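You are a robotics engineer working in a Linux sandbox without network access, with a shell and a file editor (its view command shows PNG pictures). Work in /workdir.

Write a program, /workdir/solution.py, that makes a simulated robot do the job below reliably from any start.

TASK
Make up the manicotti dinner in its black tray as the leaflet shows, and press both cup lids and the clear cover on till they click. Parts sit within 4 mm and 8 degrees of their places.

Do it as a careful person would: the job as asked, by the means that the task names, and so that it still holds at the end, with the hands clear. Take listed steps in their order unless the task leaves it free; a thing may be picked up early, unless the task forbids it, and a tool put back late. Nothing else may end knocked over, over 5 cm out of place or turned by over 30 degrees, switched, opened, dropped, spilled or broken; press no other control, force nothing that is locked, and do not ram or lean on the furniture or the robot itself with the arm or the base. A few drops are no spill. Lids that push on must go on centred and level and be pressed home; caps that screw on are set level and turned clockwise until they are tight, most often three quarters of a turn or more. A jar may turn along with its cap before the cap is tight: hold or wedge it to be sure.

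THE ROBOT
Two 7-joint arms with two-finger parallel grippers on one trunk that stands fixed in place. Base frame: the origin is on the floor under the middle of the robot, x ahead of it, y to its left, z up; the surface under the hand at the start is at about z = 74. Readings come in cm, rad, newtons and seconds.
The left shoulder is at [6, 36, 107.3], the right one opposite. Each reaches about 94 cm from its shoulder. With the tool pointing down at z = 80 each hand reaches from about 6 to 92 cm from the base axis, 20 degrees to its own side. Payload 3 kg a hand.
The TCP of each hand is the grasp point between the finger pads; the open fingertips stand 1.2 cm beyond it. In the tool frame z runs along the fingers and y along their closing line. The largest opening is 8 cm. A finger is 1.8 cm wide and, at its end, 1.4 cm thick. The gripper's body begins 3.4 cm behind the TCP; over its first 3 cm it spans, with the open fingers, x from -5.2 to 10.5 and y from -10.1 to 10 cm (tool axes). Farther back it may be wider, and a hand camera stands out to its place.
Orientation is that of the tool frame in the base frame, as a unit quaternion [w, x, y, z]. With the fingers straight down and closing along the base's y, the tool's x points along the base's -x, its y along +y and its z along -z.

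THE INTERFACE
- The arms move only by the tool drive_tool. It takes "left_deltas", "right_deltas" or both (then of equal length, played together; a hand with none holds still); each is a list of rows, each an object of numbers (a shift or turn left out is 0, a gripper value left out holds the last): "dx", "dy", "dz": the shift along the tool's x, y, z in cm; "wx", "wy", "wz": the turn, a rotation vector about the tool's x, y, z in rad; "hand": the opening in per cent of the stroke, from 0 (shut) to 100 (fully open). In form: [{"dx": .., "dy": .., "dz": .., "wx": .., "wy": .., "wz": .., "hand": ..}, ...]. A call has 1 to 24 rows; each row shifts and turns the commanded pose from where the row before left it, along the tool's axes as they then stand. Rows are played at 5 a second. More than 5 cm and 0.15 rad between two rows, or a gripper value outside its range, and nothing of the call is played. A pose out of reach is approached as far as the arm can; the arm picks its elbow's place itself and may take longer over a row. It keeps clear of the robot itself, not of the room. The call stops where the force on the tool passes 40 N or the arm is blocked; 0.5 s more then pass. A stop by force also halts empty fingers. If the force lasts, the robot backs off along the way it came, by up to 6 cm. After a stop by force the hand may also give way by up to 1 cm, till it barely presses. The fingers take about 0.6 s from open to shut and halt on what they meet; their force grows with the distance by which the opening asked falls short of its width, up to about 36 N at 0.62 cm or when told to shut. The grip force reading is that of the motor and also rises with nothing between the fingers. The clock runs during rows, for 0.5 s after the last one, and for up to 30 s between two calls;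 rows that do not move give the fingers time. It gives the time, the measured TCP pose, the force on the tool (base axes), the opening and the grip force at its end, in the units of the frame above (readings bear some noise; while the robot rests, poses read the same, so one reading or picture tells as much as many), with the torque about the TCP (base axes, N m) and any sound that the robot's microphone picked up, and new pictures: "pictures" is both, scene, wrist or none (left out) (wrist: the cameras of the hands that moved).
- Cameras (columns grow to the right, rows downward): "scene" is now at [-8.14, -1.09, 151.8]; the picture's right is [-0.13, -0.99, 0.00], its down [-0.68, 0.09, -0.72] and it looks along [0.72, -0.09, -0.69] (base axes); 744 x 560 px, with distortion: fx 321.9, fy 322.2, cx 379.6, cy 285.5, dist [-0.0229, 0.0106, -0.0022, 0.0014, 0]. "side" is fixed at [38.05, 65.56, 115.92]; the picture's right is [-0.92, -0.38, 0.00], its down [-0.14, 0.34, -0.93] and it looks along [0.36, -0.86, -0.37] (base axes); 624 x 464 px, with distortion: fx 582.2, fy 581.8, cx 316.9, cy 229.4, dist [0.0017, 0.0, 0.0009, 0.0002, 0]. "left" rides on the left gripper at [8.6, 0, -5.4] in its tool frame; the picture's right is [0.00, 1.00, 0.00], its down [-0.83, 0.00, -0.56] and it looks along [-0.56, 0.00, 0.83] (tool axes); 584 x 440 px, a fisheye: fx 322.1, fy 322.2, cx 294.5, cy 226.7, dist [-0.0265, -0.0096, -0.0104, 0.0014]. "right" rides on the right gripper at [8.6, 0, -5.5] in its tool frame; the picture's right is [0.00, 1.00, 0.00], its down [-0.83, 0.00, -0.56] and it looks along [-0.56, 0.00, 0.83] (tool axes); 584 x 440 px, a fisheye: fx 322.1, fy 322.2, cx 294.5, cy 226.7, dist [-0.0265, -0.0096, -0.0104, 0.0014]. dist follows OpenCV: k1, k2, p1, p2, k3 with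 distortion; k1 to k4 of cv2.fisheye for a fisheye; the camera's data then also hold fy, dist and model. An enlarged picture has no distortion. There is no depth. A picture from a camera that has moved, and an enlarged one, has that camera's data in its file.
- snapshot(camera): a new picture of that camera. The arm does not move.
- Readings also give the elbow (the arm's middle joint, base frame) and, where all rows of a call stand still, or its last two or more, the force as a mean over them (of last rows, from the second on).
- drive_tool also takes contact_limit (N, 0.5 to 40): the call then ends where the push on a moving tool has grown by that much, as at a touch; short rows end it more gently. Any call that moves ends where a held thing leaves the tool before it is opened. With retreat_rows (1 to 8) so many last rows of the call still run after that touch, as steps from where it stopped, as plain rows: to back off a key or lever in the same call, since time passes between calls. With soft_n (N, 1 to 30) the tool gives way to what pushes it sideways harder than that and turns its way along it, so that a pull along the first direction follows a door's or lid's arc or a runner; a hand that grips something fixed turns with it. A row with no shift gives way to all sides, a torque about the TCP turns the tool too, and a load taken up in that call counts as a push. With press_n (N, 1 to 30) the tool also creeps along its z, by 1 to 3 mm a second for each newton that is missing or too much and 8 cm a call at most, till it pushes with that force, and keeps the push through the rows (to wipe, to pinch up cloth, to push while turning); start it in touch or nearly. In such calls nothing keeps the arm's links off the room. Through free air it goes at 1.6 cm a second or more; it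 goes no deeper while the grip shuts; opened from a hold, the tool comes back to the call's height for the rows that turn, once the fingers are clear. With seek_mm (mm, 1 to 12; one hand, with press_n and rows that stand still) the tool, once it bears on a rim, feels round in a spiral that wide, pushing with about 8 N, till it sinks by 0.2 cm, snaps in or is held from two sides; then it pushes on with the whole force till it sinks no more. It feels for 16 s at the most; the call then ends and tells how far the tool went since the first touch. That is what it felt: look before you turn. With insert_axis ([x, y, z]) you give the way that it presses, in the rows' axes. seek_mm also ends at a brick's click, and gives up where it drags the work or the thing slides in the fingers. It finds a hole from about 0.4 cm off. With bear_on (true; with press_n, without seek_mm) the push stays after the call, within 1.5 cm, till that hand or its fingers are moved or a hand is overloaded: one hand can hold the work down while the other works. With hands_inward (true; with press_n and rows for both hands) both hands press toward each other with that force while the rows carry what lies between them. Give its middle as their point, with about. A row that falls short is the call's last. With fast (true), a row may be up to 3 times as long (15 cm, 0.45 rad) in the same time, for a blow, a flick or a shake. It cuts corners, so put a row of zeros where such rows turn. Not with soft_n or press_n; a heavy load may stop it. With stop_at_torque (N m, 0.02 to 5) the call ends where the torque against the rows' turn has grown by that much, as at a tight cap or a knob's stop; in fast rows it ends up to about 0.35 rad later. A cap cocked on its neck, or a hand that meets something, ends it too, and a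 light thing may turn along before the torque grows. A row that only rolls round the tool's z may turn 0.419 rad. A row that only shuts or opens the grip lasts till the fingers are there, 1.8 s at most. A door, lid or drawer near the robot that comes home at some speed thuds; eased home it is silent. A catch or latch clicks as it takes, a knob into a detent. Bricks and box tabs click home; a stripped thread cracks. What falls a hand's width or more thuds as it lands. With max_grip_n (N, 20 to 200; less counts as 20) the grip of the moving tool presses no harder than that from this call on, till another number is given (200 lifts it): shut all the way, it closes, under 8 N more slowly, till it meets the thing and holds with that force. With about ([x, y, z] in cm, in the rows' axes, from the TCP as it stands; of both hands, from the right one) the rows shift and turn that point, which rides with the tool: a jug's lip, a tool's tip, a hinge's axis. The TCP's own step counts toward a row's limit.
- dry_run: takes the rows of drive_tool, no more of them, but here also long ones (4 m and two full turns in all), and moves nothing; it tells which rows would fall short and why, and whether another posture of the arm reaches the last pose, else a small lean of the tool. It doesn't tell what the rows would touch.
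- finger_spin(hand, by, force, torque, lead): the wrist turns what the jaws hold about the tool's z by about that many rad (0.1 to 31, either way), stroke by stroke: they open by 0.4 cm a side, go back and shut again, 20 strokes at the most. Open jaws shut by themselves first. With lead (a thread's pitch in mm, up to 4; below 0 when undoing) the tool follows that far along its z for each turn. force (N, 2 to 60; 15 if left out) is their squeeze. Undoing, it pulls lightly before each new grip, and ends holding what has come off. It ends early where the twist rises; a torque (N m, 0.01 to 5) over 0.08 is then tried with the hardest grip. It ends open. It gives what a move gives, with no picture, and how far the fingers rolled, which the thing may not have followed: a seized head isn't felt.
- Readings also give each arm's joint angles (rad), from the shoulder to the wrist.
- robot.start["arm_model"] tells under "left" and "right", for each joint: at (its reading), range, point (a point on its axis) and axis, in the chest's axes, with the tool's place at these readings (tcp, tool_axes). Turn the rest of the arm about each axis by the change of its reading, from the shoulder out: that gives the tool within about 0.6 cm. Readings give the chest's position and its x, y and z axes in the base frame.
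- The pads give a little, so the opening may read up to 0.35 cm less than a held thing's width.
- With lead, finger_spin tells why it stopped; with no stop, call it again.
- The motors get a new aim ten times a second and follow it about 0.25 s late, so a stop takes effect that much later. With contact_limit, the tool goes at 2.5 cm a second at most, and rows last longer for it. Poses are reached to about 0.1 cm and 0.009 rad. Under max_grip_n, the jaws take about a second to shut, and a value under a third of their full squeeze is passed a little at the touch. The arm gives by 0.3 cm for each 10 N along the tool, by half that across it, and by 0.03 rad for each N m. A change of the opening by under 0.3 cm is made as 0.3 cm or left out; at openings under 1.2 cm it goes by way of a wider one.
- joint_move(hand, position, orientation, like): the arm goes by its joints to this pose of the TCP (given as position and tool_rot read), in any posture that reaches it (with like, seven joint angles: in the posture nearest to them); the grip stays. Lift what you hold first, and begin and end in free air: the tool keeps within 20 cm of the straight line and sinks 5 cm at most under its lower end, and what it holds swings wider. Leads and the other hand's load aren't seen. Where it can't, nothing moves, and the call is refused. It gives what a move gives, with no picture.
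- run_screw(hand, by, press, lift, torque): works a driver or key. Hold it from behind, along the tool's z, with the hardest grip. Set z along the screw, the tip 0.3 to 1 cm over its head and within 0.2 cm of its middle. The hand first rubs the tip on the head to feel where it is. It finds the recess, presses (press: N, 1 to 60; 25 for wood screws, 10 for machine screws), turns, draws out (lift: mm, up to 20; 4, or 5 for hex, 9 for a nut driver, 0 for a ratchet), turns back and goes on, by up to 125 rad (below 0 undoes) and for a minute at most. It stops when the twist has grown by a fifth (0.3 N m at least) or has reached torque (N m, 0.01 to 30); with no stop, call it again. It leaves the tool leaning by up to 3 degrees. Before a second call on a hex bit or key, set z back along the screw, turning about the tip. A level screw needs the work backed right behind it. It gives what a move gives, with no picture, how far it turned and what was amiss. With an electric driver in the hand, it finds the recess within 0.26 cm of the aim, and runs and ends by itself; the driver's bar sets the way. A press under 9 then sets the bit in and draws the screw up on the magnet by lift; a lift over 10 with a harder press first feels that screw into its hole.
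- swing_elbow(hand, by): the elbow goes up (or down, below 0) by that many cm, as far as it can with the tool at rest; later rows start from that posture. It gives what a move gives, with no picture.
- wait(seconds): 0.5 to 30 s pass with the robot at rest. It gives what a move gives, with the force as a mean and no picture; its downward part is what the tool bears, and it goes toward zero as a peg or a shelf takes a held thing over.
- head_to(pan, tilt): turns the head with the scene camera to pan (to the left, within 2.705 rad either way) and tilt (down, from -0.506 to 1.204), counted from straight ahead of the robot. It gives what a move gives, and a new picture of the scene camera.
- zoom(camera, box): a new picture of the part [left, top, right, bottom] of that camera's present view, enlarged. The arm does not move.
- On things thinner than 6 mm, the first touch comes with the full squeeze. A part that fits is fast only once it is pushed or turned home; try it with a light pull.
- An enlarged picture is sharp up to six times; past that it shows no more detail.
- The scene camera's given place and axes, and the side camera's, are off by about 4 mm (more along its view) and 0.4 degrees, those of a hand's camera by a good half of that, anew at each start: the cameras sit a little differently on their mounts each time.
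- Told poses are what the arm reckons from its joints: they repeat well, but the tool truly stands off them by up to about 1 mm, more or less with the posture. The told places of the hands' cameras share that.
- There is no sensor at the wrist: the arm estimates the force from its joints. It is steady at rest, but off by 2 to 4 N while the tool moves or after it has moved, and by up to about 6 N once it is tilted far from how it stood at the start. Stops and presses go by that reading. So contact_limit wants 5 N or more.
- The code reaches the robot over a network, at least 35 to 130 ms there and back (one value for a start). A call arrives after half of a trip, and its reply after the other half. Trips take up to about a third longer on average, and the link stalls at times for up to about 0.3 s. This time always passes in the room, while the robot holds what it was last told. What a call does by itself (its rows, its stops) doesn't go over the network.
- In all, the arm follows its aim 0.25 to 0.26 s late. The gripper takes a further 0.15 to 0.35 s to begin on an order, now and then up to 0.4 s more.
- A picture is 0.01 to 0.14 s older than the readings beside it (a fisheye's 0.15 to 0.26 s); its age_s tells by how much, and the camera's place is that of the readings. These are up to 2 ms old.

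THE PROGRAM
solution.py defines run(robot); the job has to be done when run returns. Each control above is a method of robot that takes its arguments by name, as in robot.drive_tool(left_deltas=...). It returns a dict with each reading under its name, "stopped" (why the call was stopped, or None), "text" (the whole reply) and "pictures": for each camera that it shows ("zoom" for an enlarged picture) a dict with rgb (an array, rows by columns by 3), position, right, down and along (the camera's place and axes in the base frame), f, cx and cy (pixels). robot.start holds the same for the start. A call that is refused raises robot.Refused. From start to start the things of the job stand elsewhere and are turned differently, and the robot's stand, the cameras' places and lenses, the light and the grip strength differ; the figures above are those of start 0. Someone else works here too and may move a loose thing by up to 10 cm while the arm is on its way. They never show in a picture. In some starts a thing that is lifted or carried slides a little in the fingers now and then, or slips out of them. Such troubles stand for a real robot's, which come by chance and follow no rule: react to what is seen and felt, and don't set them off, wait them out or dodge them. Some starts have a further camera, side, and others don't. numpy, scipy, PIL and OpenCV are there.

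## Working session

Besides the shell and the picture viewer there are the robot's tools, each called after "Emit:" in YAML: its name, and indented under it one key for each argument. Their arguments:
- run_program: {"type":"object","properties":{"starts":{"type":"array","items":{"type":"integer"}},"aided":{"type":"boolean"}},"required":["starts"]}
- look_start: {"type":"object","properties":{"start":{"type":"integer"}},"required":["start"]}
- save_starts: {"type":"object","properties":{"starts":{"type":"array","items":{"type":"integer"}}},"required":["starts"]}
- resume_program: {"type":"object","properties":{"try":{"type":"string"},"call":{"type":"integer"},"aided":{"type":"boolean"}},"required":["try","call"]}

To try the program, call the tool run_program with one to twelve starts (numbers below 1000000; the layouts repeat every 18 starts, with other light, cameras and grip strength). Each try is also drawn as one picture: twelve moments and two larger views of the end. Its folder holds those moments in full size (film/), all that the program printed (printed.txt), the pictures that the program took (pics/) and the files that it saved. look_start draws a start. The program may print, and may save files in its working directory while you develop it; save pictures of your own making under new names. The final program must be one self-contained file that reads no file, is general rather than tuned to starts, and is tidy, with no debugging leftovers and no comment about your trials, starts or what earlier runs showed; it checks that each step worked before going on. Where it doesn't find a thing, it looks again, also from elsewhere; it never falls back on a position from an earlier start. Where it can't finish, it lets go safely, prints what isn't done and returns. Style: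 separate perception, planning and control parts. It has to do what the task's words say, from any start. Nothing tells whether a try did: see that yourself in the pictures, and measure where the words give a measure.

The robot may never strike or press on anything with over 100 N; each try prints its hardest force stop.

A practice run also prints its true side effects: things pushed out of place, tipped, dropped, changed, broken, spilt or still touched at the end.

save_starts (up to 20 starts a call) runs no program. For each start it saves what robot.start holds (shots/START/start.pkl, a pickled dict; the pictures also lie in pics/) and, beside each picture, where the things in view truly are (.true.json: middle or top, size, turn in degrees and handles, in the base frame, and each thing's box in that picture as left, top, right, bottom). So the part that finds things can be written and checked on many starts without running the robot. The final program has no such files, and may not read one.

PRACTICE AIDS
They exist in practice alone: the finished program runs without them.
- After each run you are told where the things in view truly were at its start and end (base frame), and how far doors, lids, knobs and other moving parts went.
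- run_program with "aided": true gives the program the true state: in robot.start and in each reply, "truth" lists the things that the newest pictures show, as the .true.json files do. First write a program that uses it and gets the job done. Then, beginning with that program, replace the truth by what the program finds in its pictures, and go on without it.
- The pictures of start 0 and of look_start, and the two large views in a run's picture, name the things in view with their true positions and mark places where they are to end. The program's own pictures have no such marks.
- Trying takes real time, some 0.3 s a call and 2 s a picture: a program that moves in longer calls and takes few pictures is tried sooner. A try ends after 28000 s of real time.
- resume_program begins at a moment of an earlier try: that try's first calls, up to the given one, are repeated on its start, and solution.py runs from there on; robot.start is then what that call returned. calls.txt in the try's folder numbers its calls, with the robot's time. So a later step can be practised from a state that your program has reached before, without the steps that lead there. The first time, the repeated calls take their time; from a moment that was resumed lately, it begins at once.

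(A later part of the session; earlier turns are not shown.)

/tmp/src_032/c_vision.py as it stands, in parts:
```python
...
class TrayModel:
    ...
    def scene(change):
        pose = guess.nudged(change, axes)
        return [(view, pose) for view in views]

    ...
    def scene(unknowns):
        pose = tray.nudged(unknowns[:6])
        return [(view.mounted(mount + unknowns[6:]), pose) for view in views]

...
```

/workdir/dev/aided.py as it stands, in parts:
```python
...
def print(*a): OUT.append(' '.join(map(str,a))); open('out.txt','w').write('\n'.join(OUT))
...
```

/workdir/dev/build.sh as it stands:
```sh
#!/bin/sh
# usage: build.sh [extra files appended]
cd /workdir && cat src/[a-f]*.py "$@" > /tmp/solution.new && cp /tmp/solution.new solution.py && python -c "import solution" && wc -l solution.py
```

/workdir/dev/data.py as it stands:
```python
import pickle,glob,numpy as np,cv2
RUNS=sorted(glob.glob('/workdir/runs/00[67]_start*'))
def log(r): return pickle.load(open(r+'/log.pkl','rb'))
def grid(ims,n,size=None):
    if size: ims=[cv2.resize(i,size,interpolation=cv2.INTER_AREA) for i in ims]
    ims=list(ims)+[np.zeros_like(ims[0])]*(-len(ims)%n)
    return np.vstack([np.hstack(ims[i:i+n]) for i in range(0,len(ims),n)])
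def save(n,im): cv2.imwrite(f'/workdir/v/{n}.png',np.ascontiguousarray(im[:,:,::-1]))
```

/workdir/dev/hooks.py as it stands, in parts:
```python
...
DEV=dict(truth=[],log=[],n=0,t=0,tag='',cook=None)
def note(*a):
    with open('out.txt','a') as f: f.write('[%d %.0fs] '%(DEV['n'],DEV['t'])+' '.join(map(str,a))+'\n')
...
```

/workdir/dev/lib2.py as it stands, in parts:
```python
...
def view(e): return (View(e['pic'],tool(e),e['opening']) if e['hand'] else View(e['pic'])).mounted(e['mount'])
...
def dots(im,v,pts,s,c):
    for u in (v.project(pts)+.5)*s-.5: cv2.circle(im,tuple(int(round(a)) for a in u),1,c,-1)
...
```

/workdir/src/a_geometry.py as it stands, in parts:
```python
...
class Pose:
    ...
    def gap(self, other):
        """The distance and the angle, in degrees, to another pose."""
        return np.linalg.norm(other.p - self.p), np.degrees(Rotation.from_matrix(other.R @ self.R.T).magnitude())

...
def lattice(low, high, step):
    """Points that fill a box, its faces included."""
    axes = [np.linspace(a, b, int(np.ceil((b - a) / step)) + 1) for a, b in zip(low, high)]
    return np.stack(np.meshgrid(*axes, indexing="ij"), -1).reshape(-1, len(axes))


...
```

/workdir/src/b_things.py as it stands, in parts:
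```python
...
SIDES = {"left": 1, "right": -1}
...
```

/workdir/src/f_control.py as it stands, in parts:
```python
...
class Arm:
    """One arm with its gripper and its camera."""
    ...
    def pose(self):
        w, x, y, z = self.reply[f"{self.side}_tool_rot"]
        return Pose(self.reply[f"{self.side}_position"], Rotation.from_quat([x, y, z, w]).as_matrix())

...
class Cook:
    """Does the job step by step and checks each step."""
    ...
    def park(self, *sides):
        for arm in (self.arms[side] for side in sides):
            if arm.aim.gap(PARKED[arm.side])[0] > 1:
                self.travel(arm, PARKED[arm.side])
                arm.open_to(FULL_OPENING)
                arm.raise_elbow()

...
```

```bash
cd /workdir && cat dev/mkresume.py; grep -E 'MOVE|DROP|PRINT|STUDY|DRAG' runs/034_start23/out.txt | tail -25 | cut -c1-180; grep -n head_to runs/034_start23/calls.txt | tail -12
```

```text
"""usage: mkresume.py try:call ... ; writes dev/resume.py"""
import sys,pickle,numpy as np
S={}
for a in sys.argv[1:]:
    t,c=a.split(':'); c=int(c); L=pickle.load(open(f'/workdir/runs/{t}/log.pkl','rb'))
    lines=open(f'/workdir/runs/{t}/calls.txt').read().split('\n'); time=float([l for l in lines if l.split()[:1]==[str(c)]][0].split()[1])
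    e=min((e for e in L if e['n']>=c),key=lambda e:e['n'],default=L[-1])
    m={h:[x for x in L if x['hand']==h and x['n']<=e['n']][-1]['mount'].tolist() for h in ('left','right',None)}
    for h in ('left','right'):
        later=[x for x in L if x['hand']==h and x['tag']!='set_up']
        if later: m[h]=later[-1]['mount'].tolist()
    S[time]=dict(m=m,tray=[x.tolist() for x in e['tray']],home=[x.tolist() for x in e['home']],seated=[s for *_,s in e['parts'] if s is not None])
open('/workdir/dev/resume.py','w').write(f'''
STATES={S!r}
def _resumed(c):
    DEV['tag']='resumed'
    now=c.head.robot.start['time_s']; s=STATES[min(STATES,key=lambda t:abs(t-now))]; w=c.world
    w.tray,w.tray_home=Pose(*s['tray']),Pose(*s['home']); c.head.mount=np.array(s['m'][None])
    for h in SIDES: c.arms[h].mount=np.array(s['m'][h])
    for i in s['seated']: w.seats[i].part=Part(w.seats[i].kind,w.seat_pose(w.seats[i])); w.parts.append(w.seats[i].part)
    c.survey()
Cook.set_up=_resumed
''')
[349 563s]   STUDY 77 pesto cup q0.00 [75.06  4.21 78.1 ] axis [ 0.1  -0.99  0.1 ] moved [0. 0. 0.] ERR [-2.14 -0.09  1.8 ] yaw 0.0 tilt 84.3/81 BIG
[349 563s] PRINT pesto cup for the front cup pocket: it isn't where it was
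[363 588s]   STUDY 84 pesto cup q0.00 [75.07  4.21 78.09] axis [ 0.1  -0.99  0.1 ] moved [0. 0. 0.] ERR [-2.13 -0.09  1.79] yaw 0.0 tilt 84.3/81 BIG
[363 588s] PRINT pesto cup for the front cup pocket: it isn't where it was
[391 638s]   STUDY 95 pesto cup q0.00 [75.07  4.21 78.09] axis [ 0.1  -0.99  0.1 ] moved [0. 0. 0.] ERR [-2.13 -0.09  1.79] yaw 0.0 tilt 84.3/81 BIG
[391 638s] PRINT pesto cup for the front cup pocket: it isn't where it was
[419 689s]   STUDY 106 pesto cup q0.00 [75.08  4.21 78.07] axis [ 0.1  -0.99  0.1 ] moved [0. 0. 0.] ERR [-2.12 -0.09  1.77] yaw 0.0 tilt 84.3/81 BIG
[419 689s] PRINT pesto cup for the front cup pocket: it isn't where it was
[447 740s]   STUDY 117 pesto cup q0.62 [77.17  4.26 76.12] axis [ 0.06 -0.98  0.21] moved [ 0.47  0.03 -0.94] ERR [-0.03 -0.04 -0.18] yaw 0.0 tilt 78.0/81 
[448 746s] MOVE pesto cup left -> board cost 8.8 | [77.09  2.98 77.19] yaw -82 pitch -8 room 1.22 reach 3.3 | [70.12 13.62 79.24] yaw 30 pitch 50 room 1.68 reach 20.0
[470 782s] MOVE pesto cup right -> front cup pocket cost 0.5 | [69.75 13.07 78.84] yaw 15 pitch 8 room 2.00 reach 2.3 | [ 73.49 -23.33  78.09] yaw 15 pitch 8 room 1.36 reach 14.0
[474 790s] DROP at row 10
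[475 793s] PRINT pesto cup for the front cup pocket: the part slipped out of the fingers
[495 830s]   STUDY 129 pesto cup q0.00 [73.45  7.28 75.8 ] axis [0. 0. 1.] moved [0. 0. 0.] ERR [ 0.95 -0.02 -1.2 ] yaw 0.0 tilt 0.0/180 BIG
[495 830s] PRINT pesto cup for the front cup pocket: it isn't where it was
[514 866s]   STUDY 137 pesto cup q0.00 [72.16  7.2  77.  ] axis [0. 0. 1.] moved [0. 0. 0.] ERR [-0.34 -0.1   0.  ] yaw 0.0 tilt 0.0/180 BIG
[514 866s] PRINT pesto cup for the front cup pocket: it isn't where it was
[545 926s]   STUDY 149 pesto cup q0.00 [72.51  7.14 75.8 ] axis [-0. -0.  1.] moved [0. 0. 0.] ERR [ 0.01 -0.16 -1.2 ] yaw 0.0 tilt 0.0/180 BIG
[545 926s] PRINT pesto cup for the front cup pocket: it isn't where it was
[577 984s]   STUDY 161 pesto cup q0.00 [72.13  7.22 77.  ] axis [0. 0. 1.] moved [0. 0. 0.] ERR [-0.37 -0.08  0.  ] yaw 0.0 tilt 0.0/180 BIG
[577 984s] PRINT pesto cup for the front cup pocket: it isn't where it was
[608 1041s]   STUDY 173 pesto cup q0.00 [72.56  7.07 75.8 ] axis [ 0. -0.  1.] moved [0. 0. 0.] ERR [ 0.06 -0.23 -1.2 ] yaw 0.0 tilt 0.0/180 BIG
[608 1041s] PRINT pesto cup for the front cup pocket: it isn't where it was
[608 1041s] PRINT Giving up: no pesto cup could be set in the front cup pocket.
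[610 1047s] PRINT Not done: pesto cup (front cup pocket), marinara cup (back cup pocket), cup lid (top of the marinara cup), cup lid (top of the pesto cup), clear cover (tray's rim
27:27 47.1 s head_to
292:292 461.6 s head_to
337:337 544.8 s head_to
351:351 569.8 s head_to
365:365 594.7 s head_to
393:393 645.0 s head_to
421:421 695.9 s head_to
479:479 800.3 s head_to
498:498 837.3 s head_to
516:516 872.6 s head_to
548:548 932.8 s head_to
579:579 989.6 s head_to
```

```bash
cd /workdir && python dev/mkresume.py 034_start23:479 && cat > dev/elbow.py <<'E'

_re=Arm.raise_elbow
def _force_elbow(arm):
    e0=np.array(arm.reply[arm.side+'_elbow']); p0=arm.pose
    if DEV.setdefault('swings',0)<4:
        DEV['swings']+=1
        if DEV['swings']>2:
            arm.reply=arm.robot.swing_elbow(hand=arm.side,by=-12); note('ELBOW down',arm.reply[arm.side+'_elbow'],arm.reply['text'][:200].replace('\n',' | ')); _re(arm)
        else: arm.reply=arm.robot.swing_elbow(hand=arm.side,by=20)
    else: _re(arm)
    note('ELBOW',arm.side,e0,arm.reply[arm.side+'_elbow'],arm.pose.gap(p0))
Arm.raise_elbow=_force_elbow
E
dev/build.sh dev/hooks.py dev/resume.py dev/elbow.py
```

```text
1892 solution.py
```

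Emit:
resume_program:
  try: "034_start23"
  call: 479
  aided: true

```text
start 23: the program ran to its end; ended at 1101 s after 188 calls; force stops 0; side effects: none; picture: runs/036_start23/film.png
truly, at the start (base frame, cm): frozen cheese manicotti middle [84.8, 27.8, 76.6], turned -79.0 degrees; frozen spinach manicotti middle [86.2, 17.6, 76.6], turned -86.0 degrees; frozen cheese manicotti middle [85.5, 22.7, 76.6], turned -80.0 degrees; frozen spinach manicotti middle [87.0, 12.4, 76.6], turned -84.0 degrees; frozen meatball middle [73.7, 25.2, 76.9], turned -82.0 degrees; frozen meatball middle [75.3, 18.6, 76.9], turned -32.0 degrees; frozen meatball middle [75.7, 11.8, 76.9], turned 18.0 degrees; marinara portion cup middle [65.8, 22.1, 77.0], turned -82.0 degrees; pesto portion cup middle [67.2, 12.6, 77.0], turned -82.0 degrees; portion cup lid middle [59.5, -7.6, 74.5], turned -93.0 degrees; portion cup lid middle [61.6, -27.2, 74.5], turned -119.0 degrees; dome cover middle [77.4, -46.1, 76.6], turned 3.0 degrees; dinner tray middle [77.6, -14.0, 75.3], turned -90.0 degrees; prep board middle [78.2, 19.0, 74.6], turned -82.0 degrees
truly, at the end (base frame, cm): frozen cheese manicotti middle [80.3, -12.8, 75.8], turned -90.0 degrees; frozen spinach manicotti middle [80.2, -8.3, 75.8], turned -90.0 degrees; frozen cheese manicotti middle [80.2, -3.7, 75.8], turned -90.0 degrees; frozen spinach manicotti middle [80.2, -17.5, 75.8], turned -90.0 degrees; frozen meatball middle [72.3, -4.4, 76.1], turned -97.0 degrees; frozen meatball middle [72.3, -10.5, 76.1], turned -48.0 degrees; frozen meatball middle [72.3, -16.6, 76.1], turned 17.0 degrees; marinara portion cup middle [81.9, -23.3, 76.2], turned -112.0 degrees; pesto portion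 cup middle [73.6, -23.3, 76.2], turned -16.0 degrees; portion cup lid middle [73.6, -23.3, 77.9], turned -78.0 degrees; portion cup lid middle [81.9, -23.3, 77.9], turned -104.0 degrees; dome cover middle [77.7, -13.9, 78.6], turned -90.0 degrees
The dinner is made up; lids and cover clicked home.
```

```bash
cd /workdir && grep -E 'MOVE|DROP|PRINT|STUDY|DRAG|ELBOW|checked|loose|BIG|stopped' runs/036_start23/out.txt | cut -c1-260
```

```text
[2 802s] ELBOW left [ 20.19  37.79 136.7 ] [20.1, 37.8, 136.73] (np.float64(0.02449489742782981), np.float64(0.2562343704307774))
[4 804s] ELBOW right [ 17.89 -43.08 136.9 ] [17.89, -43.08, 136.9] (np.float64(0.02999999999999403), np.float64(0.198477674601589))
[8 805s]   loose clear cover [ 77.29 -46.05  74.  ] ERR [-0.11  0.05  0.  ] yaw -0.4 tilt 0.0/0 
[8 805s]   loose cup lid [56.18 -7.89 74.5 ] ERR [-0.02  0.11  0.  ] yaw 0.0 tilt 0.0/0 
[8 805s]   loose cup lid [ 61.47 -27.07  74.5 ] ERR [-0.13  0.13  0.  ] yaw 0.0 tilt 0.0/0 
[8 805s]   loose marinara cup [65.93 22.12 77.  ] ERR [0.13 0.02 0.  ] yaw 0.0 tilt 0.0/0 
[8 805s]   loose pesto cup [70.7   7.3  78.02] ERR [-1.8   0.    1.02] yaw 0.0 tilt 84.8/180 BIG
[14 818s] MOVE marinara cup right -> back cup pocket cost 0.8 | [65.66 22.03 78.95] yaw 45 pitch 15 room 2.00 reach 1.8 | [ 81.69 -23.36  78.15] yaw 15 pitch 15 room 1.53 reach 8.0
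[25 844s]    drive_tool {'contact_limit': 5} [81.66, -23.36, 78.18] [0.5, -0.7, 1.8] stopped in row 9 (right hand): the force on the tool changed by as much as was asked; the  []
[31 849s]   checked True off [0.01 0.02 0.02] click False
[33 856s] ELBOW down [14.81, -51.9, 134.39] time_s: 855.5 | left_position: [59.99, 57.95, 99.99] | left_tool_rot: [0.001, 0.0, 1.0, 0.001] | left_wrist_force: [-0.8, 0.4, 0.6] | left_ft_torque: [-0.35, -0.06, 0.07] | left_grip_width: 7.99 | left_grasp_forc
[34 858s] ELBOW right [ 17.7  -43.68 136.8 ] [17.99, -42.7, 136.9] (np.float64(0.26305892875932196), np.float64(0.6681730567728055))
[43 872s]   STUDY 10 pesto cup q0.67 [72.54  7.3  76.87] axis [ 0.04 -0.06 -1.  ] moved [ 1.84 -0.01 -1.15] ERR [ 0.04 -0.   -0.13] yaw 0.0 tilt 175.6/180 
[44 877s] MOVE pesto cup left -> board cost 19.2 | [72.54  7.3  76.92] yaw -85 pitch -26 room 0.93 reach 3.3 | [70.37 13.59 78.18] yaw -14 pitch 45 room 2.00 reach 20.3
[51 890s]   held 11 [-0.24  0.2  -0.22] 0.0 q0.23 ERR [0.21 0.08 0.28] yaw 0.0 tilt 105.1/109 BIG
[53 893s]    drive_tool {'contact_limit': 5} [70.41, 13.63, 78.17] [2.5, 2.0, 2.2] stopped in row 9 (left hand): the force on the tool changed by as much as was asked; the c ['hardest press of base, trunk or arm so far: 44 N']
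[59 900s]   see check 12 pesto cup 3.0 0.00 [70.42 13.59 78.17] 119 moved [0. 0. 0.] ERR [1.92 0.09 0.67] yaw 0.0 tilt 105.0/80 BIG
[59 900s]   checked False off [0. 0. 0.] click False
[68 914s]   STUDY 15 pesto cup q0.56 [68.51 13.52 77.37] axis [ 0.96 -0.18  0.23] moved [-1.91 -0.06 -0.8 ] ERR [ 0.01  0.02 -0.13] yaw 0.0 tilt 76.8/80 
[69 919s] MOVE pesto cup left -> board cost 7.9 | [69.88 13.26 77.7 ] yaw -13 pitch -17 room 2.00 reach 6.4 | [70.87 13.4  78.94] yaw -22 pitch 40 room 2.00 reach 20.0
[84 941s]   checked False off [-0.31  0.07 -0.61] click False
[86 947s] ELBOW down [12.71, 62.7, 124.9] time_s: 947.2 | left_position: [60.21, 58.09, 99.95] | left_tool_rot: [-0.001, 0.003, 1.0, 0.001] | left_wrist_force: [-1.1, 0.6, -0.1] | left_ft_torque: [-0.15, -0.08, -0.02] | left_grip_width: 7.99 | left_grasp
[87 949s] ELBOW left [ 18.4   42.6  136.79] [17.31, 45.5, 136.39] (np.float64(0.07141428428542922), np.float64(0.48616679986901434))
[93 957s] MOVE pesto cup right -> front cup pocket cost 0.5 | [70.1  13.75 78.84] yaw 30 pitch 8 room 2.00 reach 1.8 | [ 73.59 -23.32  78.1 ] yaw 15 pitch 8 room 1.33 reach 13.9
[103 980s]    drive_tool {'contact_limit': 5} [73.68, -23.3, 78.06] [-0.3, 0.1, 1.2] stopped in row 9 (right hand): the force on the tool changed by as much as was asked; the  ['hardest press of base, trunk or arm so far: 44 N']
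[109 986s]   checked True off [0.18 0.01 0.  ] click False
[118 995s] MOVE cup lid right -> top of the marinara cup cost 0.0 | [ 61.59 -27.17  75.37] yaw 0 pitch -0 room 2.00 reach 23.1 | [ 81.69 -23.43  78.88] yaw 15 pitch 0 room 2.00 reach 3.6
[127 1011s]    drive_tool {'contact_limit': 5} [81.91, -23.43, 78.94] [-0.7, 0.3, 1.7] stopped in row 9 (right hand): the force on the tool changed by as much as was asked; the  ['hardest press of base, trunk or arm so far: 44 N']
[135 1022s]   checked True off [0.06 0.04 0.01] click True
[144 1031s] MOVE cup lid right -> top of the pesto cup cost 0.1 | [56.22 -8.02 75.38] yaw -0 pitch -0 room 2.00 reach 22.0 | [ 73.47 -23.4   78.88] yaw 15 pitch 0 room 1.86 reach 11.6
[153 1048s]    drive_tool {'contact_limit': 5} [73.38, -23.37, 79.32] [0.4, 0.0, -0.6] stopped in row 9 (right hand): the force on the tool changed by as much as was asked; the  ['hardest press of base, trunk or arm so far: 44 N']
[160 1057s]   checked True off [ 0.03 -0.   -0.02] click True
[169 1066s] MOVE clear cover right -> tray's rim cost 0.4 | [ 77.47 -46.09  79.21] yaw 3 pitch -0 room 2.00 reach 8.1 | [ 77.63 -13.95  81.26] yaw -90 pitch 0 room 2.00 reach 5.6
[179 1086s]    drive_tool {'contact_limit': 5} [77.65, -13.95, 81.13] [-0.3, -0.7, 1.7] stopped in row 9 (right hand): the force on the tool changed by as much as was asked; the  ['hardest press of base, trunk or arm so far: 44 N']
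[187 1097s]   checked True off [ 0.03  0.33 -0.09] click True
[188 1101s] ELBOW right [ 18.59 -41.59 136.89] [18.59, -41.59, 136.89] (np.float64(0.0), np.float64(0.0))
[188 1101s] PRINT The dinner is made up; lids and cover clicked home.
```

View /workdir/runs/036_start23/film.png

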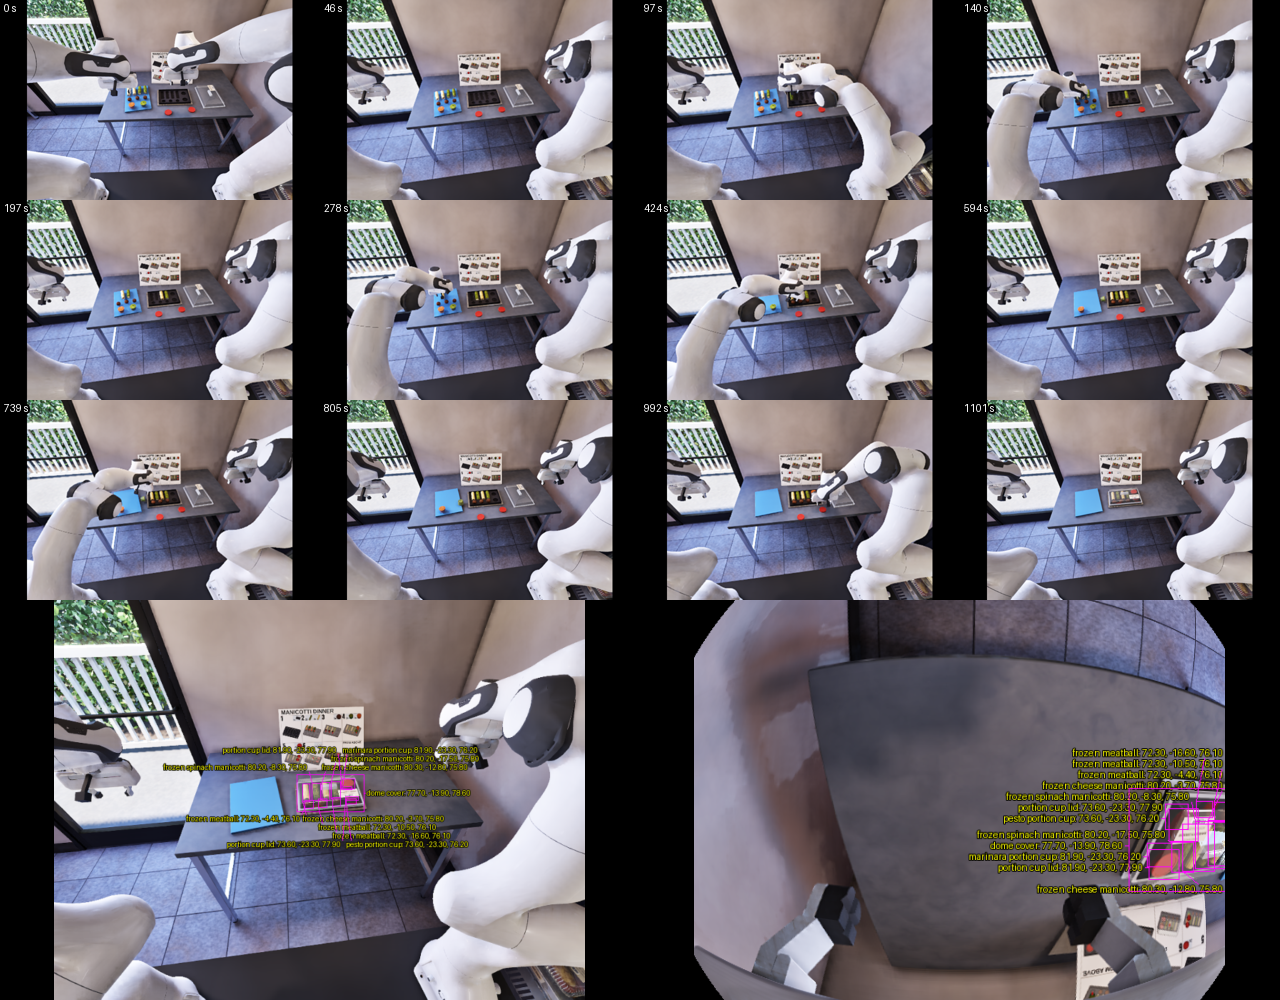

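```bash
cd /workdir && ls runs/036_start23 runs/036_start23/film | head -40; sed -n 1,75p runs/036_start23/out.txt | cut -c1-250; sed -n 479,540p runs/036_start23/calls.txt | cut -c1-160
```

```text
runs/036_start23:
calls.txt
film
film.png
log.pkl
out.txt
pics
printed.txt
solution.py

runs/036_start23/film:
00_0s.png
01_46s.png
02_97s.png
03_140s.png
04_197s.png
05_278s.png
06_424s.png
07_594s.png
08_739s.png
09_805s.png
10_992s.png
11_1101s.png
[2 802s] ELBOW left [ 20.19  37.79 136.7 ] [20.1, 37.8, 136.73] (np.float64(0.02449489742782981), np.float64(0.2562343704307774))
[4 804s] ELBOW right [ 17.89 -43.08 136.9 ] [17.89, -43.08, 136.9] (np.float64(0.02999999999999403), np.float64(0.198477674601589))
[8 805s]   loose clear cover [ 77.29 -46.05  74.  ] ERR [-0.11  0.05  0.  ] yaw -0.4 tilt 0.0/0 
[8 805s]   loose cup lid [56.18 -7.89 74.5 ] ERR [-0.02  0.11  0.  ] yaw 0.0 tilt 0.0/0 
[8 805s]   loose cup lid [ 61.47 -27.07  74.5 ] ERR [-0.13  0.13  0.  ] yaw 0.0 tilt 0.0/0 
[8 805s]   loose marinara cup [65.93 22.12 77.  ] ERR [0.13 0.02 0.  ] yaw 0.0 tilt 0.0/0 
[8 805s]   loose pesto cup [70.7   7.3  78.02] ERR [-1.8   0.    1.02] yaw 0.0 tilt 84.8/180 BIG
[11 815s]   see close_in 4 marinara cup 11.0 0.83 [65.77 22.12 77.  ] -0 moved [-0.16 -0.   -0.  ] ERR [-0.03  0.02 -0.  ] yaw 0.0 tilt 0.0/0 
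[14 818s]   see close_in 5 marinara cup 3.0 0.70 [65.66 22.03 77.02] -0 moved [-0.11 -0.09  0.03] ERR [-0.14 -0.07  0.02] yaw 0.0 tilt 0.0/0 
[14 818s] MOVE marinara cup right -> back cup pocket cost 0.8 | [65.66 22.03 78.95] yaw 45 pitch 15 room 2.00 reach 1.8 | [ 81.69 -23.36  78.15] yaw 15 pitch 15 room 1.53 reach 8.0
[17 823s]   felt [-0.05 -0.    0.03] 0.15 [-0.9, -0.2, 1.1]
[18 826s]   gripped 4.92 12.0 [-0.05 -0.01  0.02]
[23 840s]   held 6 [-0.15 -0.03  0.1 ] 0.0 q0.88 ERR [ 0.02 -0.01  0.01] yaw 0.0 tilt 0.5/0 
[23 840s]   tray True [0.12 0.03 0.04] 0.07
[25 844s]    drive_tool {'contact_limit': 5} [81.66, -23.36, 78.18] [0.5, -0.7, 1.8] stopped in row 9 (right hand): the force on the tool changed by as much as was asked; the  []
[25 844s]   felt [ 0.07 -0.    0.2 ] 0.19 [0.5, -0.7, 1.8]
[31 849s]   tray True [0.13 0.03 0.02] 0.10
[31 849s]   see check 7 marinara cup 3.0 0.80 [ 81.79 -23.33  76.25] -0 moved [0.01 0.02 0.02] ERR [-0.01  0.07  0.05] yaw 0.0 tilt 0.0/0 
[31 849s]   checked True off [0.01 0.02 0.02] click False
[33 856s] ELBOW down [14.81, -51.9, 134.39] time_s: 855.5 | left_position: [59.99, 57.95, 99.99] | left_tool_rot: [0.001, 0.0, 1.0, 0.001] | left_wrist_force: [-0.8, 0.4, 0.6] | left_ft_torque: [-0.35, -0.06, 0.07] | left_grip_width: 7.99 | left_gras
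[34 858s] ELBOW right [ 17.7  -43.68 136.8 ] [17.99, -42.7, 136.9] (np.float64(0.26305892875932196), np.float64(0.6681730567728055))
[35 861s]    drive_tool {} [70.65, 7.21, 85.85] [0.9, 1.0, 1.0]  ['hardest press of base, trunk or arm so far: 44 N']
[36 862s]    wait {'seconds': 0.5} [59.89, -57.76, 99.83] [0.5, -0.4, 0.3]  ['hardest press of base, trunk or arm so far: 44 N']
[38 867s]    drive_tool {} [70.64, 7.17, 85.83] [-0.6, 1.3, 1.5]  ['hardest press of base, trunk or arm so far: 44 N']
[39 868s]    wait {'seconds': 0.5} [59.89, -57.77, 99.83] [0.3, -0.3, 0.0]  ['hardest press of base, trunk or arm so far: 44 N']
[41 870s]    drive_tool {} [70.68, 7.24, 85.86] [-0.1, 1.7, 1.3]  ['hardest press of base, trunk or arm so far: 44 N']
[42 872s]    wait {'seconds': 0.5} [59.89, -57.76, 99.83] [0.4, -0.3, -0.1]  ['hardest press of base, trunk or arm so far: 44 N']
[43 872s]   STUDY 10 pesto cup q0.67 [72.54  7.3  76.87] axis [ 0.04 -0.06 -1.  ] moved [ 1.84 -0.01 -1.15] ERR [ 0.04 -0.   -0.13] yaw 0.0 tilt 175.6/180 
[44 877s]    drive_tool {} [72.46, 5.49, 80.45] [-1.1, 0.3, 0.6]  ['hardest press of base, trunk or arm so far: 44 N']
[44 877s] MOVE pesto cup left -> board cost 19.2 | [72.54  7.3  76.92] yaw -85 pitch -26 room 0.93 reach 3.3 | [70.37 13.59 78.18] yaw -14 pitch 45 room 2.00 reach 20.3
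[45 878s]    drive_tool {} [72.47, 5.49, 80.49] [-1.0, 0.0, 1.0]  ['hardest press of base, trunk or arm so far: 44 N']
[46 880s]    drive_tool {} [72.47, 5.49, 80.5] [-0.8, 0.1, 1.0]  ['hardest press of base, trunk or arm so far: 44 N']
[47 883s]    drive_tool {'contact_limit': 5} [72.48, 7.32, 76.89] [0.5, -1.5, 2.1]  ['hardest press of base, trunk or arm so far: 44 N']
[47 883s]   felt [-0.06  0.02 -0.03] 0.17 [0.5, -1.5, 2.1]
[48 885s]    drive_tool {'max_grip_n': 20} [72.47, 7.31, 76.86] [0.5, -1.4, 1.9]  ['hardest press of base, trunk or arm so far: 44 N']
[48 885s]   gripped 4.88 13.6 [-0.07  0.01 -0.06]
[49 888s]    drive_tool {} [70.29, 13.6, 80.39] [2.4, 0.2, 0.2]  ['hardest press of base, trunk or arm so far: 44 N']
[50 890s]    wait {'seconds': 0.5} [59.9, -57.76, 99.83] [0.0, -0.4, -0.6]  ['hardest press of base, trunk or arm so far: 44 N']
[51 890s]   held 11 [-0.24  0.2  -0.22] 0.0 q0.23 ERR [0.21 0.08 0.28] yaw 0.0 tilt 105.1/109 BIG
[51 890s]   tray False [0.13 0.03 0.02] 0.10
[52 891s]    drive_tool {} [70.45, 13.58, 80.34] [2.0, 0.0, -0.1]  ['hardest press of base, trunk or arm so far: 44 N']
[53 893s]    drive_tool {'contact_limit': 5} [70.41, 13.63, 78.17] [2.5, 2.0, 2.2] stopped in row 9 (left hand): the force on the tool changed by as much as was asked; the c ['hardest press of base, trunk or arm so far: 44 N']
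[53 893s]   felt [0.04 0.04 0.24] 0.11 [2.5, 2.0, 2.2]
[54 895s]    drive_tool {} [70.41, 13.63, 78.17] [2.3, 1.8, 2.0]  ['hardest press of base, trunk or arm so far: 44 N']
[55 896s]    drive_tool {} [68.22, 13.93, 80.24] [1.1, 2.0, 0.0]  ['hardest press of base, trunk or arm so far: 44 N']
[56 897s]    drive_tool {} [70.42, 13.57, 83.26] [0.6, 1.7, 0.5]  ['hardest press of base, trunk or arm so far: 44 N']
[57 899s]    drive_tool {} [70.4, 13.58, 83.15] [0.2, 1.8, 1.0]  ['hardest press of base, trunk or arm so far: 44 N']
[58 900s]    wait {'seconds': 0.5} [59.89, -57.77, 99.83] [-0.5, 0.1, 0.5]  ['hardest press of base, trunk or arm so far: 44 N']
[59 900s]   tray False [0.13 0.03 0.02] 0.10
[59 900s]   see check 12 pesto cup 3.0 0.00 [70.42 13.59 78.17] 119 moved [0. 0. 0.] ERR [1.92 0.09 0.67] yaw 0.0 tilt 105.0/80 BIG
[59 900s]   checked False off [0. 0. 0.] click False
[60 903s]    drive_tool {} [70.46, 13.63, 86.06] [-0.3, 0.0, 0.1]  ['hardest press of base, trunk or arm so far: 44 N']
[61 904s]    wait {'seconds': 0.5} [59.89, -57.77, 99.83] [-0.2, -0.5, 0.8]  ['hardest press of base, trunk or arm so far: 44 N']
[63 909s]    drive_tool {} [70.46, 13.6, 86.02] [-0.2, 1.6, 1.6]  ['hardest press of base, trunk or arm so far: 44 N']
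[64 910s]    wait {'seconds': 0.5} [59.89, -57.76, 99.83] [-0.1, -0.5, 0.7]  ['hardest press of base, trunk or arm so far: 44 N']
[66 913s]    drive_tool {} [70.44, 13.63, 86.01] [0.0, -0.2, 0.5]  ['hardest press of base, trunk or arm so far: 44 N']
[67 914s]    wait {'seconds': 0.5} [59.9, -57.76, 99.83] [-0.1, -0.4, 0.8]  ['hardest press of base, trunk or arm so far: 44 N']
[68 914s]   STUDY 15 pesto cup q0.56 [68.51 13.52 77.37] axis [ 0.96 -0.18  0.23] moved [-1.91 -0.06 -0.8 ] ERR [ 0.01  0.02 -0.13] yaw 0.0 tilt 76.8/80 
[69 919s]    drive_tool {} [71.1, 13.32, 81.54] [0.1, 0.3, 1.2]  ['hardest press of base, trunk or arm so far: 44 N']
[69 919s] MOVE pesto cup left -> board cost 7.9 | [69.88 13.26 77.7 ] yaw -13 pitch -17 room 2.00 reach 6.4 | [70.87 13.4  78.94] yaw -22 pitch 40 room 2.00 reach 20.0
[70 919s]    drive_tool {} [71.07, 13.29, 81.52] [-0.9, 0.5, 0.5]  ['hardest press of base, trunk or arm so far: 44 N']
[71 921s]    drive_tool {} [71.07, 13.29, 81.53] [-0.7, 0.6, 0.4]  ['hardest press of base, trunk or arm so far: 44 N']
[72 924s]    drive_tool {'contact_limit': 5} [69.87, 13.29, 77.64] [0.9, -0.3, 1.4]  ['hardest press of base, trunk or arm so far: 44 N']
[72 924s]   felt [-0.01  0.03 -0.06] 0.15 [0.9, -0.3, 1.4]
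[73 926s]    drive_tool {'max_grip_n': 20} [69.88, 13.29, 77.65] [1.0, -0.3, 1.1]  ['hardest press of base, trunk or arm so far: 44 N']
[73 926s]   gripped 4.92 16.2 [-0.    0.03 -0.05]
[74 930s]    drive_tool {} [70.84, 13.45, 81.1] [0.6, 1.8, 0.7]  ['hardest press of base, trunk or arm so far: 44 N']
[75 931s]    wait {'seconds': 0.5} [59.9, -57.76, 99.83] [-0.5, -0.5, 0.5]  ['hardest press of base, trunk or arm so far: 44 N']
[76 931s]   held 16 [-0.27 -0.04 -0.17] 0.0 q0.35 ERR [ 0.16 -0.06  0.18] yaw 0.0 tilt 20.0/23 
[76 931s]   tray False [0.13 0.03 0.02] 0.10
[77 932s]    drive_tool {} [70.84, 13.43, 81.12] [0.6, 1.6, 0.8]  ['hardest press of base, trunk or arm so far: 44 N']
[78 934s]    drive_tool {'contact_limit': 5} [70.87, 13.44, 78.87] [-0.6, 2.3, 4.3]  ['hardest press of base, trunk or arm so far: 44 N']
[78 934s]   felt [-0.    0.04  0.18] 0.26 [-0.6, 2.3, 4.3]
[79 936s]    drive_tool {} [70.87, 13.44, 78.87] [0.2, 1.9, 1.0]  ['hardest press of base, trunk or arm so far: 44 N']
[80 937s]    drive_tool {} [69.12, 14.06, 80.96] [0.9, 2.1, -0.4]  ['hardest press of base, trunk or arm so far: 44 N']
479 800.3 s head_to
480 801.2 s drive_tool
481 802.0 s swing_elbow
482 803.1 s drive_tool
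483 804.0 s swing_elbow
484 805.0 s head_to
485 805.1 s zoom
486 805.2 s zoom
487 805.4 s zoom
488 814.2 s drive_tool
489 815.3 s wait
490 815.4 s snapshot
491 816.4 s drive_tool
492 817.5 s wait
493 817.6 s snapshot
494 818.5 s drive_tool
495 820.1 s drive_tool
496 823.3 s drive_tool
497 826.0 s drive_tool
498 831.4 s drive_tool
499 836.8 s drive_tool
500 839.0 s drive_tool
501 840.1 s wait
502 840.2 s snapshot
503 841.1 s drive_tool
504 843.7 s drive_tool
505 844.9 s drive_tool
506 846.1 s drive_tool
507 846.9 s drive_tool
508 848.3 s drive_tool
509 849.4 s wait
510 849.4 s snapshot
511 852.9 s drive_tool
512 855.5 s swing_elbow
513 857.5 s swing_elbow
514 860.9 s drive_tool
515 862.0 s wait
516 862.1 s snapshot
517 866.7 s drive_tool
518 867.8 s wait
519 867.8 s snapshot
520 870.5 s drive_tool
521 871.5 s wait
522 871.6 s snapshot
523 876.7 s drive_tool
524 877.5 s drive_tool
525 879.5 s drive_tool
526 882.9 s drive_tool
527 884.7 s drive_tool
528 888.5 s drive_tool
529 889.6 s wait
530 889.7 s snapshot
531 890.6 s drive_tool
532 893.2 s drive_tool
533 894.6 s drive_tool
534 895.8 s drive_tool
535 897.4 s drive_tool
536 898.6 s drive_tool
537 899.7 s wait
538 899.8 s snapshot
539 903.0 s drive_tool
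540 904.1 s wait
```

```bash
cd /workdir && grep -l 'hardest press' runs/*/out.txt | while read f; do echo $f $(grep -m1 'hardest press' $f | sed 's/ drive_tool.*hardest/ hardest/' | cut -c1-120) "| last:" $(grep 'hardest press' $f | tail -1 | sed 's/.*hardest/hardest/' | cut -c1-70); done; ls runs/*/out.txt | wc -l
```

```text
runs/034_start36/out.txt [493 812s] hardest press of base, trunk or arm so far: 31 N'] | last: hardest press of base, trunk or arm so far: 31 N']
runs/036_start23/out.txt [35 861s] hardest press of base, trunk or arm so far: 44 N'] | last: hardest press of base, trunk or arm so far: 44 N']
89
```

```bash
cd /workdir && ls runs/036_start23/pics | head -8; ls shots | tr '\n' ' '; cat > /tmp/w1.py <<'E'
exec(open('/workdir/dev/lib2.py').read())
ims=[]
for r in ('036_start23','034_start36'):
    L=log('/workdir/runs/'+r)
    e=[e for e in L if e['hand'] is None and 'region' not in e][-1]
    v=view(e); im=cv2.resize(v.picture['rgb'],None,fx=1.0,fy=1.0).copy()
    for y,c in ((-60,(255,0,0)),(-70,(0,255,0)),(-80,(0,0,255)),(-90,(255,255,0))):
        dots(im,v,lattice([-10,y,0],[120,y,0],4),1,c)
    ims.append(im)
cv2.imwrite('/tmp/c1.png',np.hstack(ims)[...,::-1])
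E
OPENBLAS_NUM_THREADS=1 timeout 200 python /tmp/w1.py
```

```text
531_scene.json
531_scene.png
536_scene.json
536_scene.png
537_zoom.json
537_zoom.png
538_zoom.json
538_zoom.png
0 1 10 11 12 13 14 15 16 17 2 3 4 5 6 7 8 9 
```

View /tmp/c1.png

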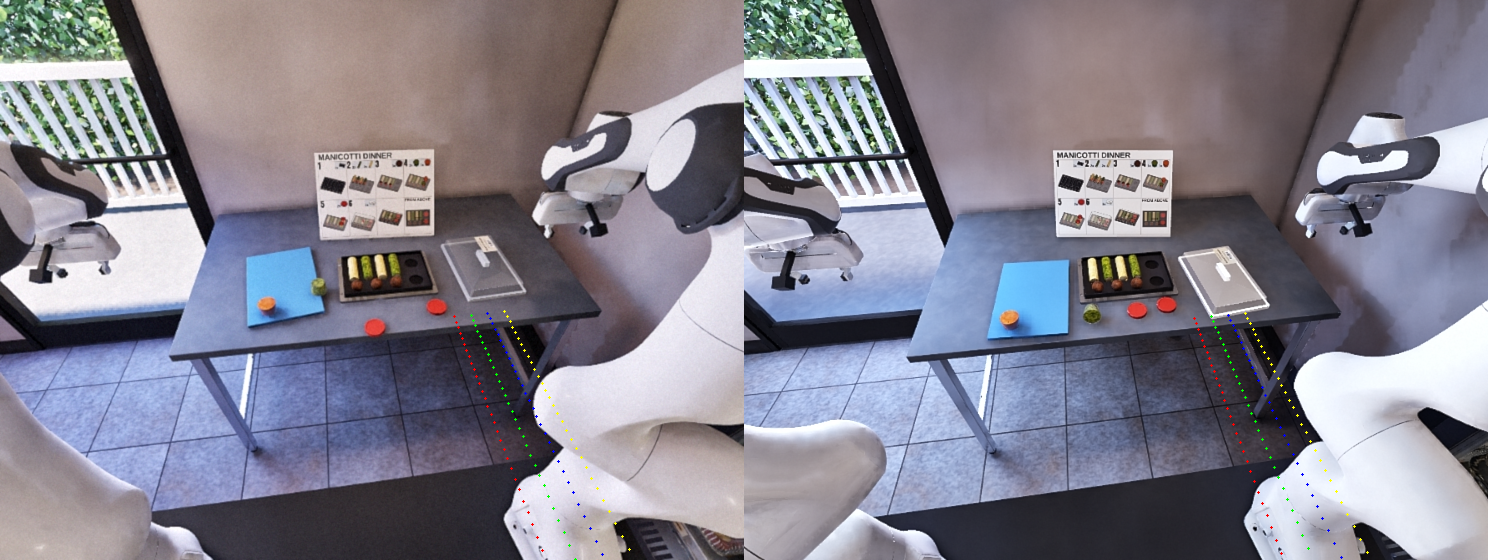

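```bash
cd /workdir && grep -n -B6 -A3 -m1 'hardest press' runs/034_start36/out.txt | cut -c1-330; cat > dev/room.py <<'E'

def run(robot):
    c=Cook(robot); c.park(*SIDES)
    for pan,tilt in ((-1.1,0.2),(-1.7,0.2),(-2.4,0.2),(1.57,0.2)):
        robot.head_to(pan=pan,tilt=tilt)
    robot.head_to(pan=-1.4,tilt=0.2)
    for by in (-1,-1,-1.5):
        r=robot.swing_elbow(hand='right',by=by)
        print(r['right_elbow'],r['right_joint angles'],r['right_wrist_force'],r['stopped'],[l for l in r['text'].split('\n') if not l.startswith(('time_s','left_','right_','chest','head'))])
        if 'hardest' in r['text']: break
    robot.snapshot(camera='scene')
E
dev/build.sh dev/room.py
```

```text
247-[483 788s]   loose cup lid [ 62.18 -15.42  74.5 ] ERR [-0.02 -0.02  0.  ] yaw 0.0 tilt 0.0/0 
248-[483 788s]   loose marinara cup [60.59 20.58 77.  ] ERR [-0.01 -0.02  0.  ] yaw 0.0 tilt 0.0/0 
249-[483 788s]   loose pesto cup [58.5  -1.89 78.12] ERR [-2.9   0.21  1.82] yaw 0.0 tilt 50.8/82 BIG
250-[492 806s]   STUDY 139 pesto cup q0.00 [58.5  -1.89 78.12] axis [ 0.6  -0.5   0.63] moved [0. 0. 0.] ERR [-2.9   0.21  1.82] yaw 0.0 tilt 50.8/82 BIG
251-[492 806s] PRINT pesto cup for the front cup pocket: it isn't where it was
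252-[492 806s] PRINT Giving up: no pesto cup could be set in the front cup pocket.
253:[493 812s]    drive_tool {} [60.04, -58.12, 98.58] [0.9, 1.5, -1.7] stopped in row 16 (right hand): the arm was blocked (forearm on something outside); the co ['the right forearm leant on something, up to 33 N', 'hardest press of base, trunk or arm so far: 31 N']
254-[493 812s] PRINT The hands couldn't be parked: the right arm was stopped on its way.
255-[493 812s] PRINT Not done: pesto cup (front cup pocket), marinara cup (back cup pocket), cup lid (top of the marinara cup), cup lid (top of the pesto cup), clear cover (tray's rim)
256-[493 812s] cpu 78
1805 solution.py
```

Emit:
run_program:
  starts: [23]
  aided: true

```text
start 23: the program ran to its end; ended at 22 s after 11 calls; force stops 0; side effects: none; picture: runs/037_start23/film.png
truly, at the start (base frame, cm): frozen cheese manicotti middle [84.8, 27.8, 76.6], turned -79.0 degrees; frozen spinach manicotti middle [86.2, 17.6, 76.6], turned -86.0 degrees; frozen cheese manicotti middle [85.5, 22.7, 76.6], turned -80.0 degrees; frozen spinach manicotti middle [87.0, 12.4, 76.6], turned -84.0 degrees; frozen meatball middle [73.7, 25.2, 76.9], turned -82.0 degrees; frozen meatball middle [75.3, 18.6, 76.9], turned -32.0 degrees; frozen meatball middle [75.7, 11.8, 76.9], turned 18.0 degrees; marinara portion cup middle [65.8, 22.1, 77.0], turned -82.0 degrees; pesto portion cup middle [67.2, 12.6, 77.0], turned -82.0 degrees; portion cup lid middle [59.5, -7.6, 74.5], turned -93.0 degrees; portion cup lid middle [61.6, -27.2, 74.5], turned -119.0 degrees; dome cover middle [77.4, -46.1, 76.6], turned 3.0 degrees; dinner tray middle [77.6, -14.0, 75.3], turned -90.0 degrees; prep board middle [78.2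, 19.0, 74.6], turned -82.0 degrees
truly, at the end (base frame, cm): frozen cheese manicotti middle [84.8, 27.8, 76.6], turned -79.0 degrees; frozen spinach manicotti middle [86.2, 17.6, 76.6], turned -86.0 degrees; frozen cheese manicotti middle [85.5, 22.7, 76.6], turned -80.0 degrees; frozen spinach manicotti middle [87.0, 12.4, 76.6], turned -84.0 degrees; frozen meatball middle [73.7, 25.2, 76.9], turned -82.0 degrees; frozen meatball middle [75.3, 18.6, 76.9], turned -32.0 degrees; frozen meatball middle [75.7, 11.8, 76.9], turned 18.0 degrees; marinara portion cup middle [65.8, 22.1, 77.0], turned -82.0 degrees; pesto portion cup middle [67.2, 12.6, 77.0], turned -82.0 degrees; portion cup lid middle [59.5, -7.6, 74.5], turned -93.0 degrees; portion cup lid middle [61.6, -27.2, 74.5], turned -119.0 degrees; dome cover middle [77.4, -46.1, 76.6], turned 3.0 degrees
[20.82, -36.3, 136.41] [0.407, 0.262, -0.834, 2.025, 0.239, 0.953, -0.55] [0.1, 0.6, 1.3] None []
[21.68, -34.49, 135.9] [0.555, 0.319, -1.0, 2.019, 0.326, 0.97, -0.609] [-0.2, 0.6, 1.2] None []
[23.4, -30.78, 134.41] [0.726, 0.454, -1.213, 2.007, 0.504, 1.026, -0.726] [0.4, 0.9, 0.5] None []
```

```bash
cd /workdir && ls runs/037_start23/pics/*.png && python - <<'E'
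import cv2,glob,numpy as np
f=sorted(glob.glob('/workdir/runs/037_start23/pics/*scene.png'))[-6:]
I=[cv2.resize(cv2.imread(x),None,fx=.67,fy=.67) for x in f]
cv2.imwrite('/tmp/c1.png',np.vstack([np.hstack(I[:3]),np.hstack(I[3:6])]))
E
```

```text
runs/037_start23/pics/000_left.png
runs/037_start23/pics/000_right.png
runs/037_start23/pics/000_scene.png
runs/037_start23/pics/000_side.png
runs/037_start23/pics/004_scene.png
runs/037_start23/pics/005_scene.png
runs/037_start23/pics/006_scene.png
runs/037_start23/pics/007_scene.png
runs/037_start23/pics/008_scene.png
runs/037_start23/pics/012_scene.png
```

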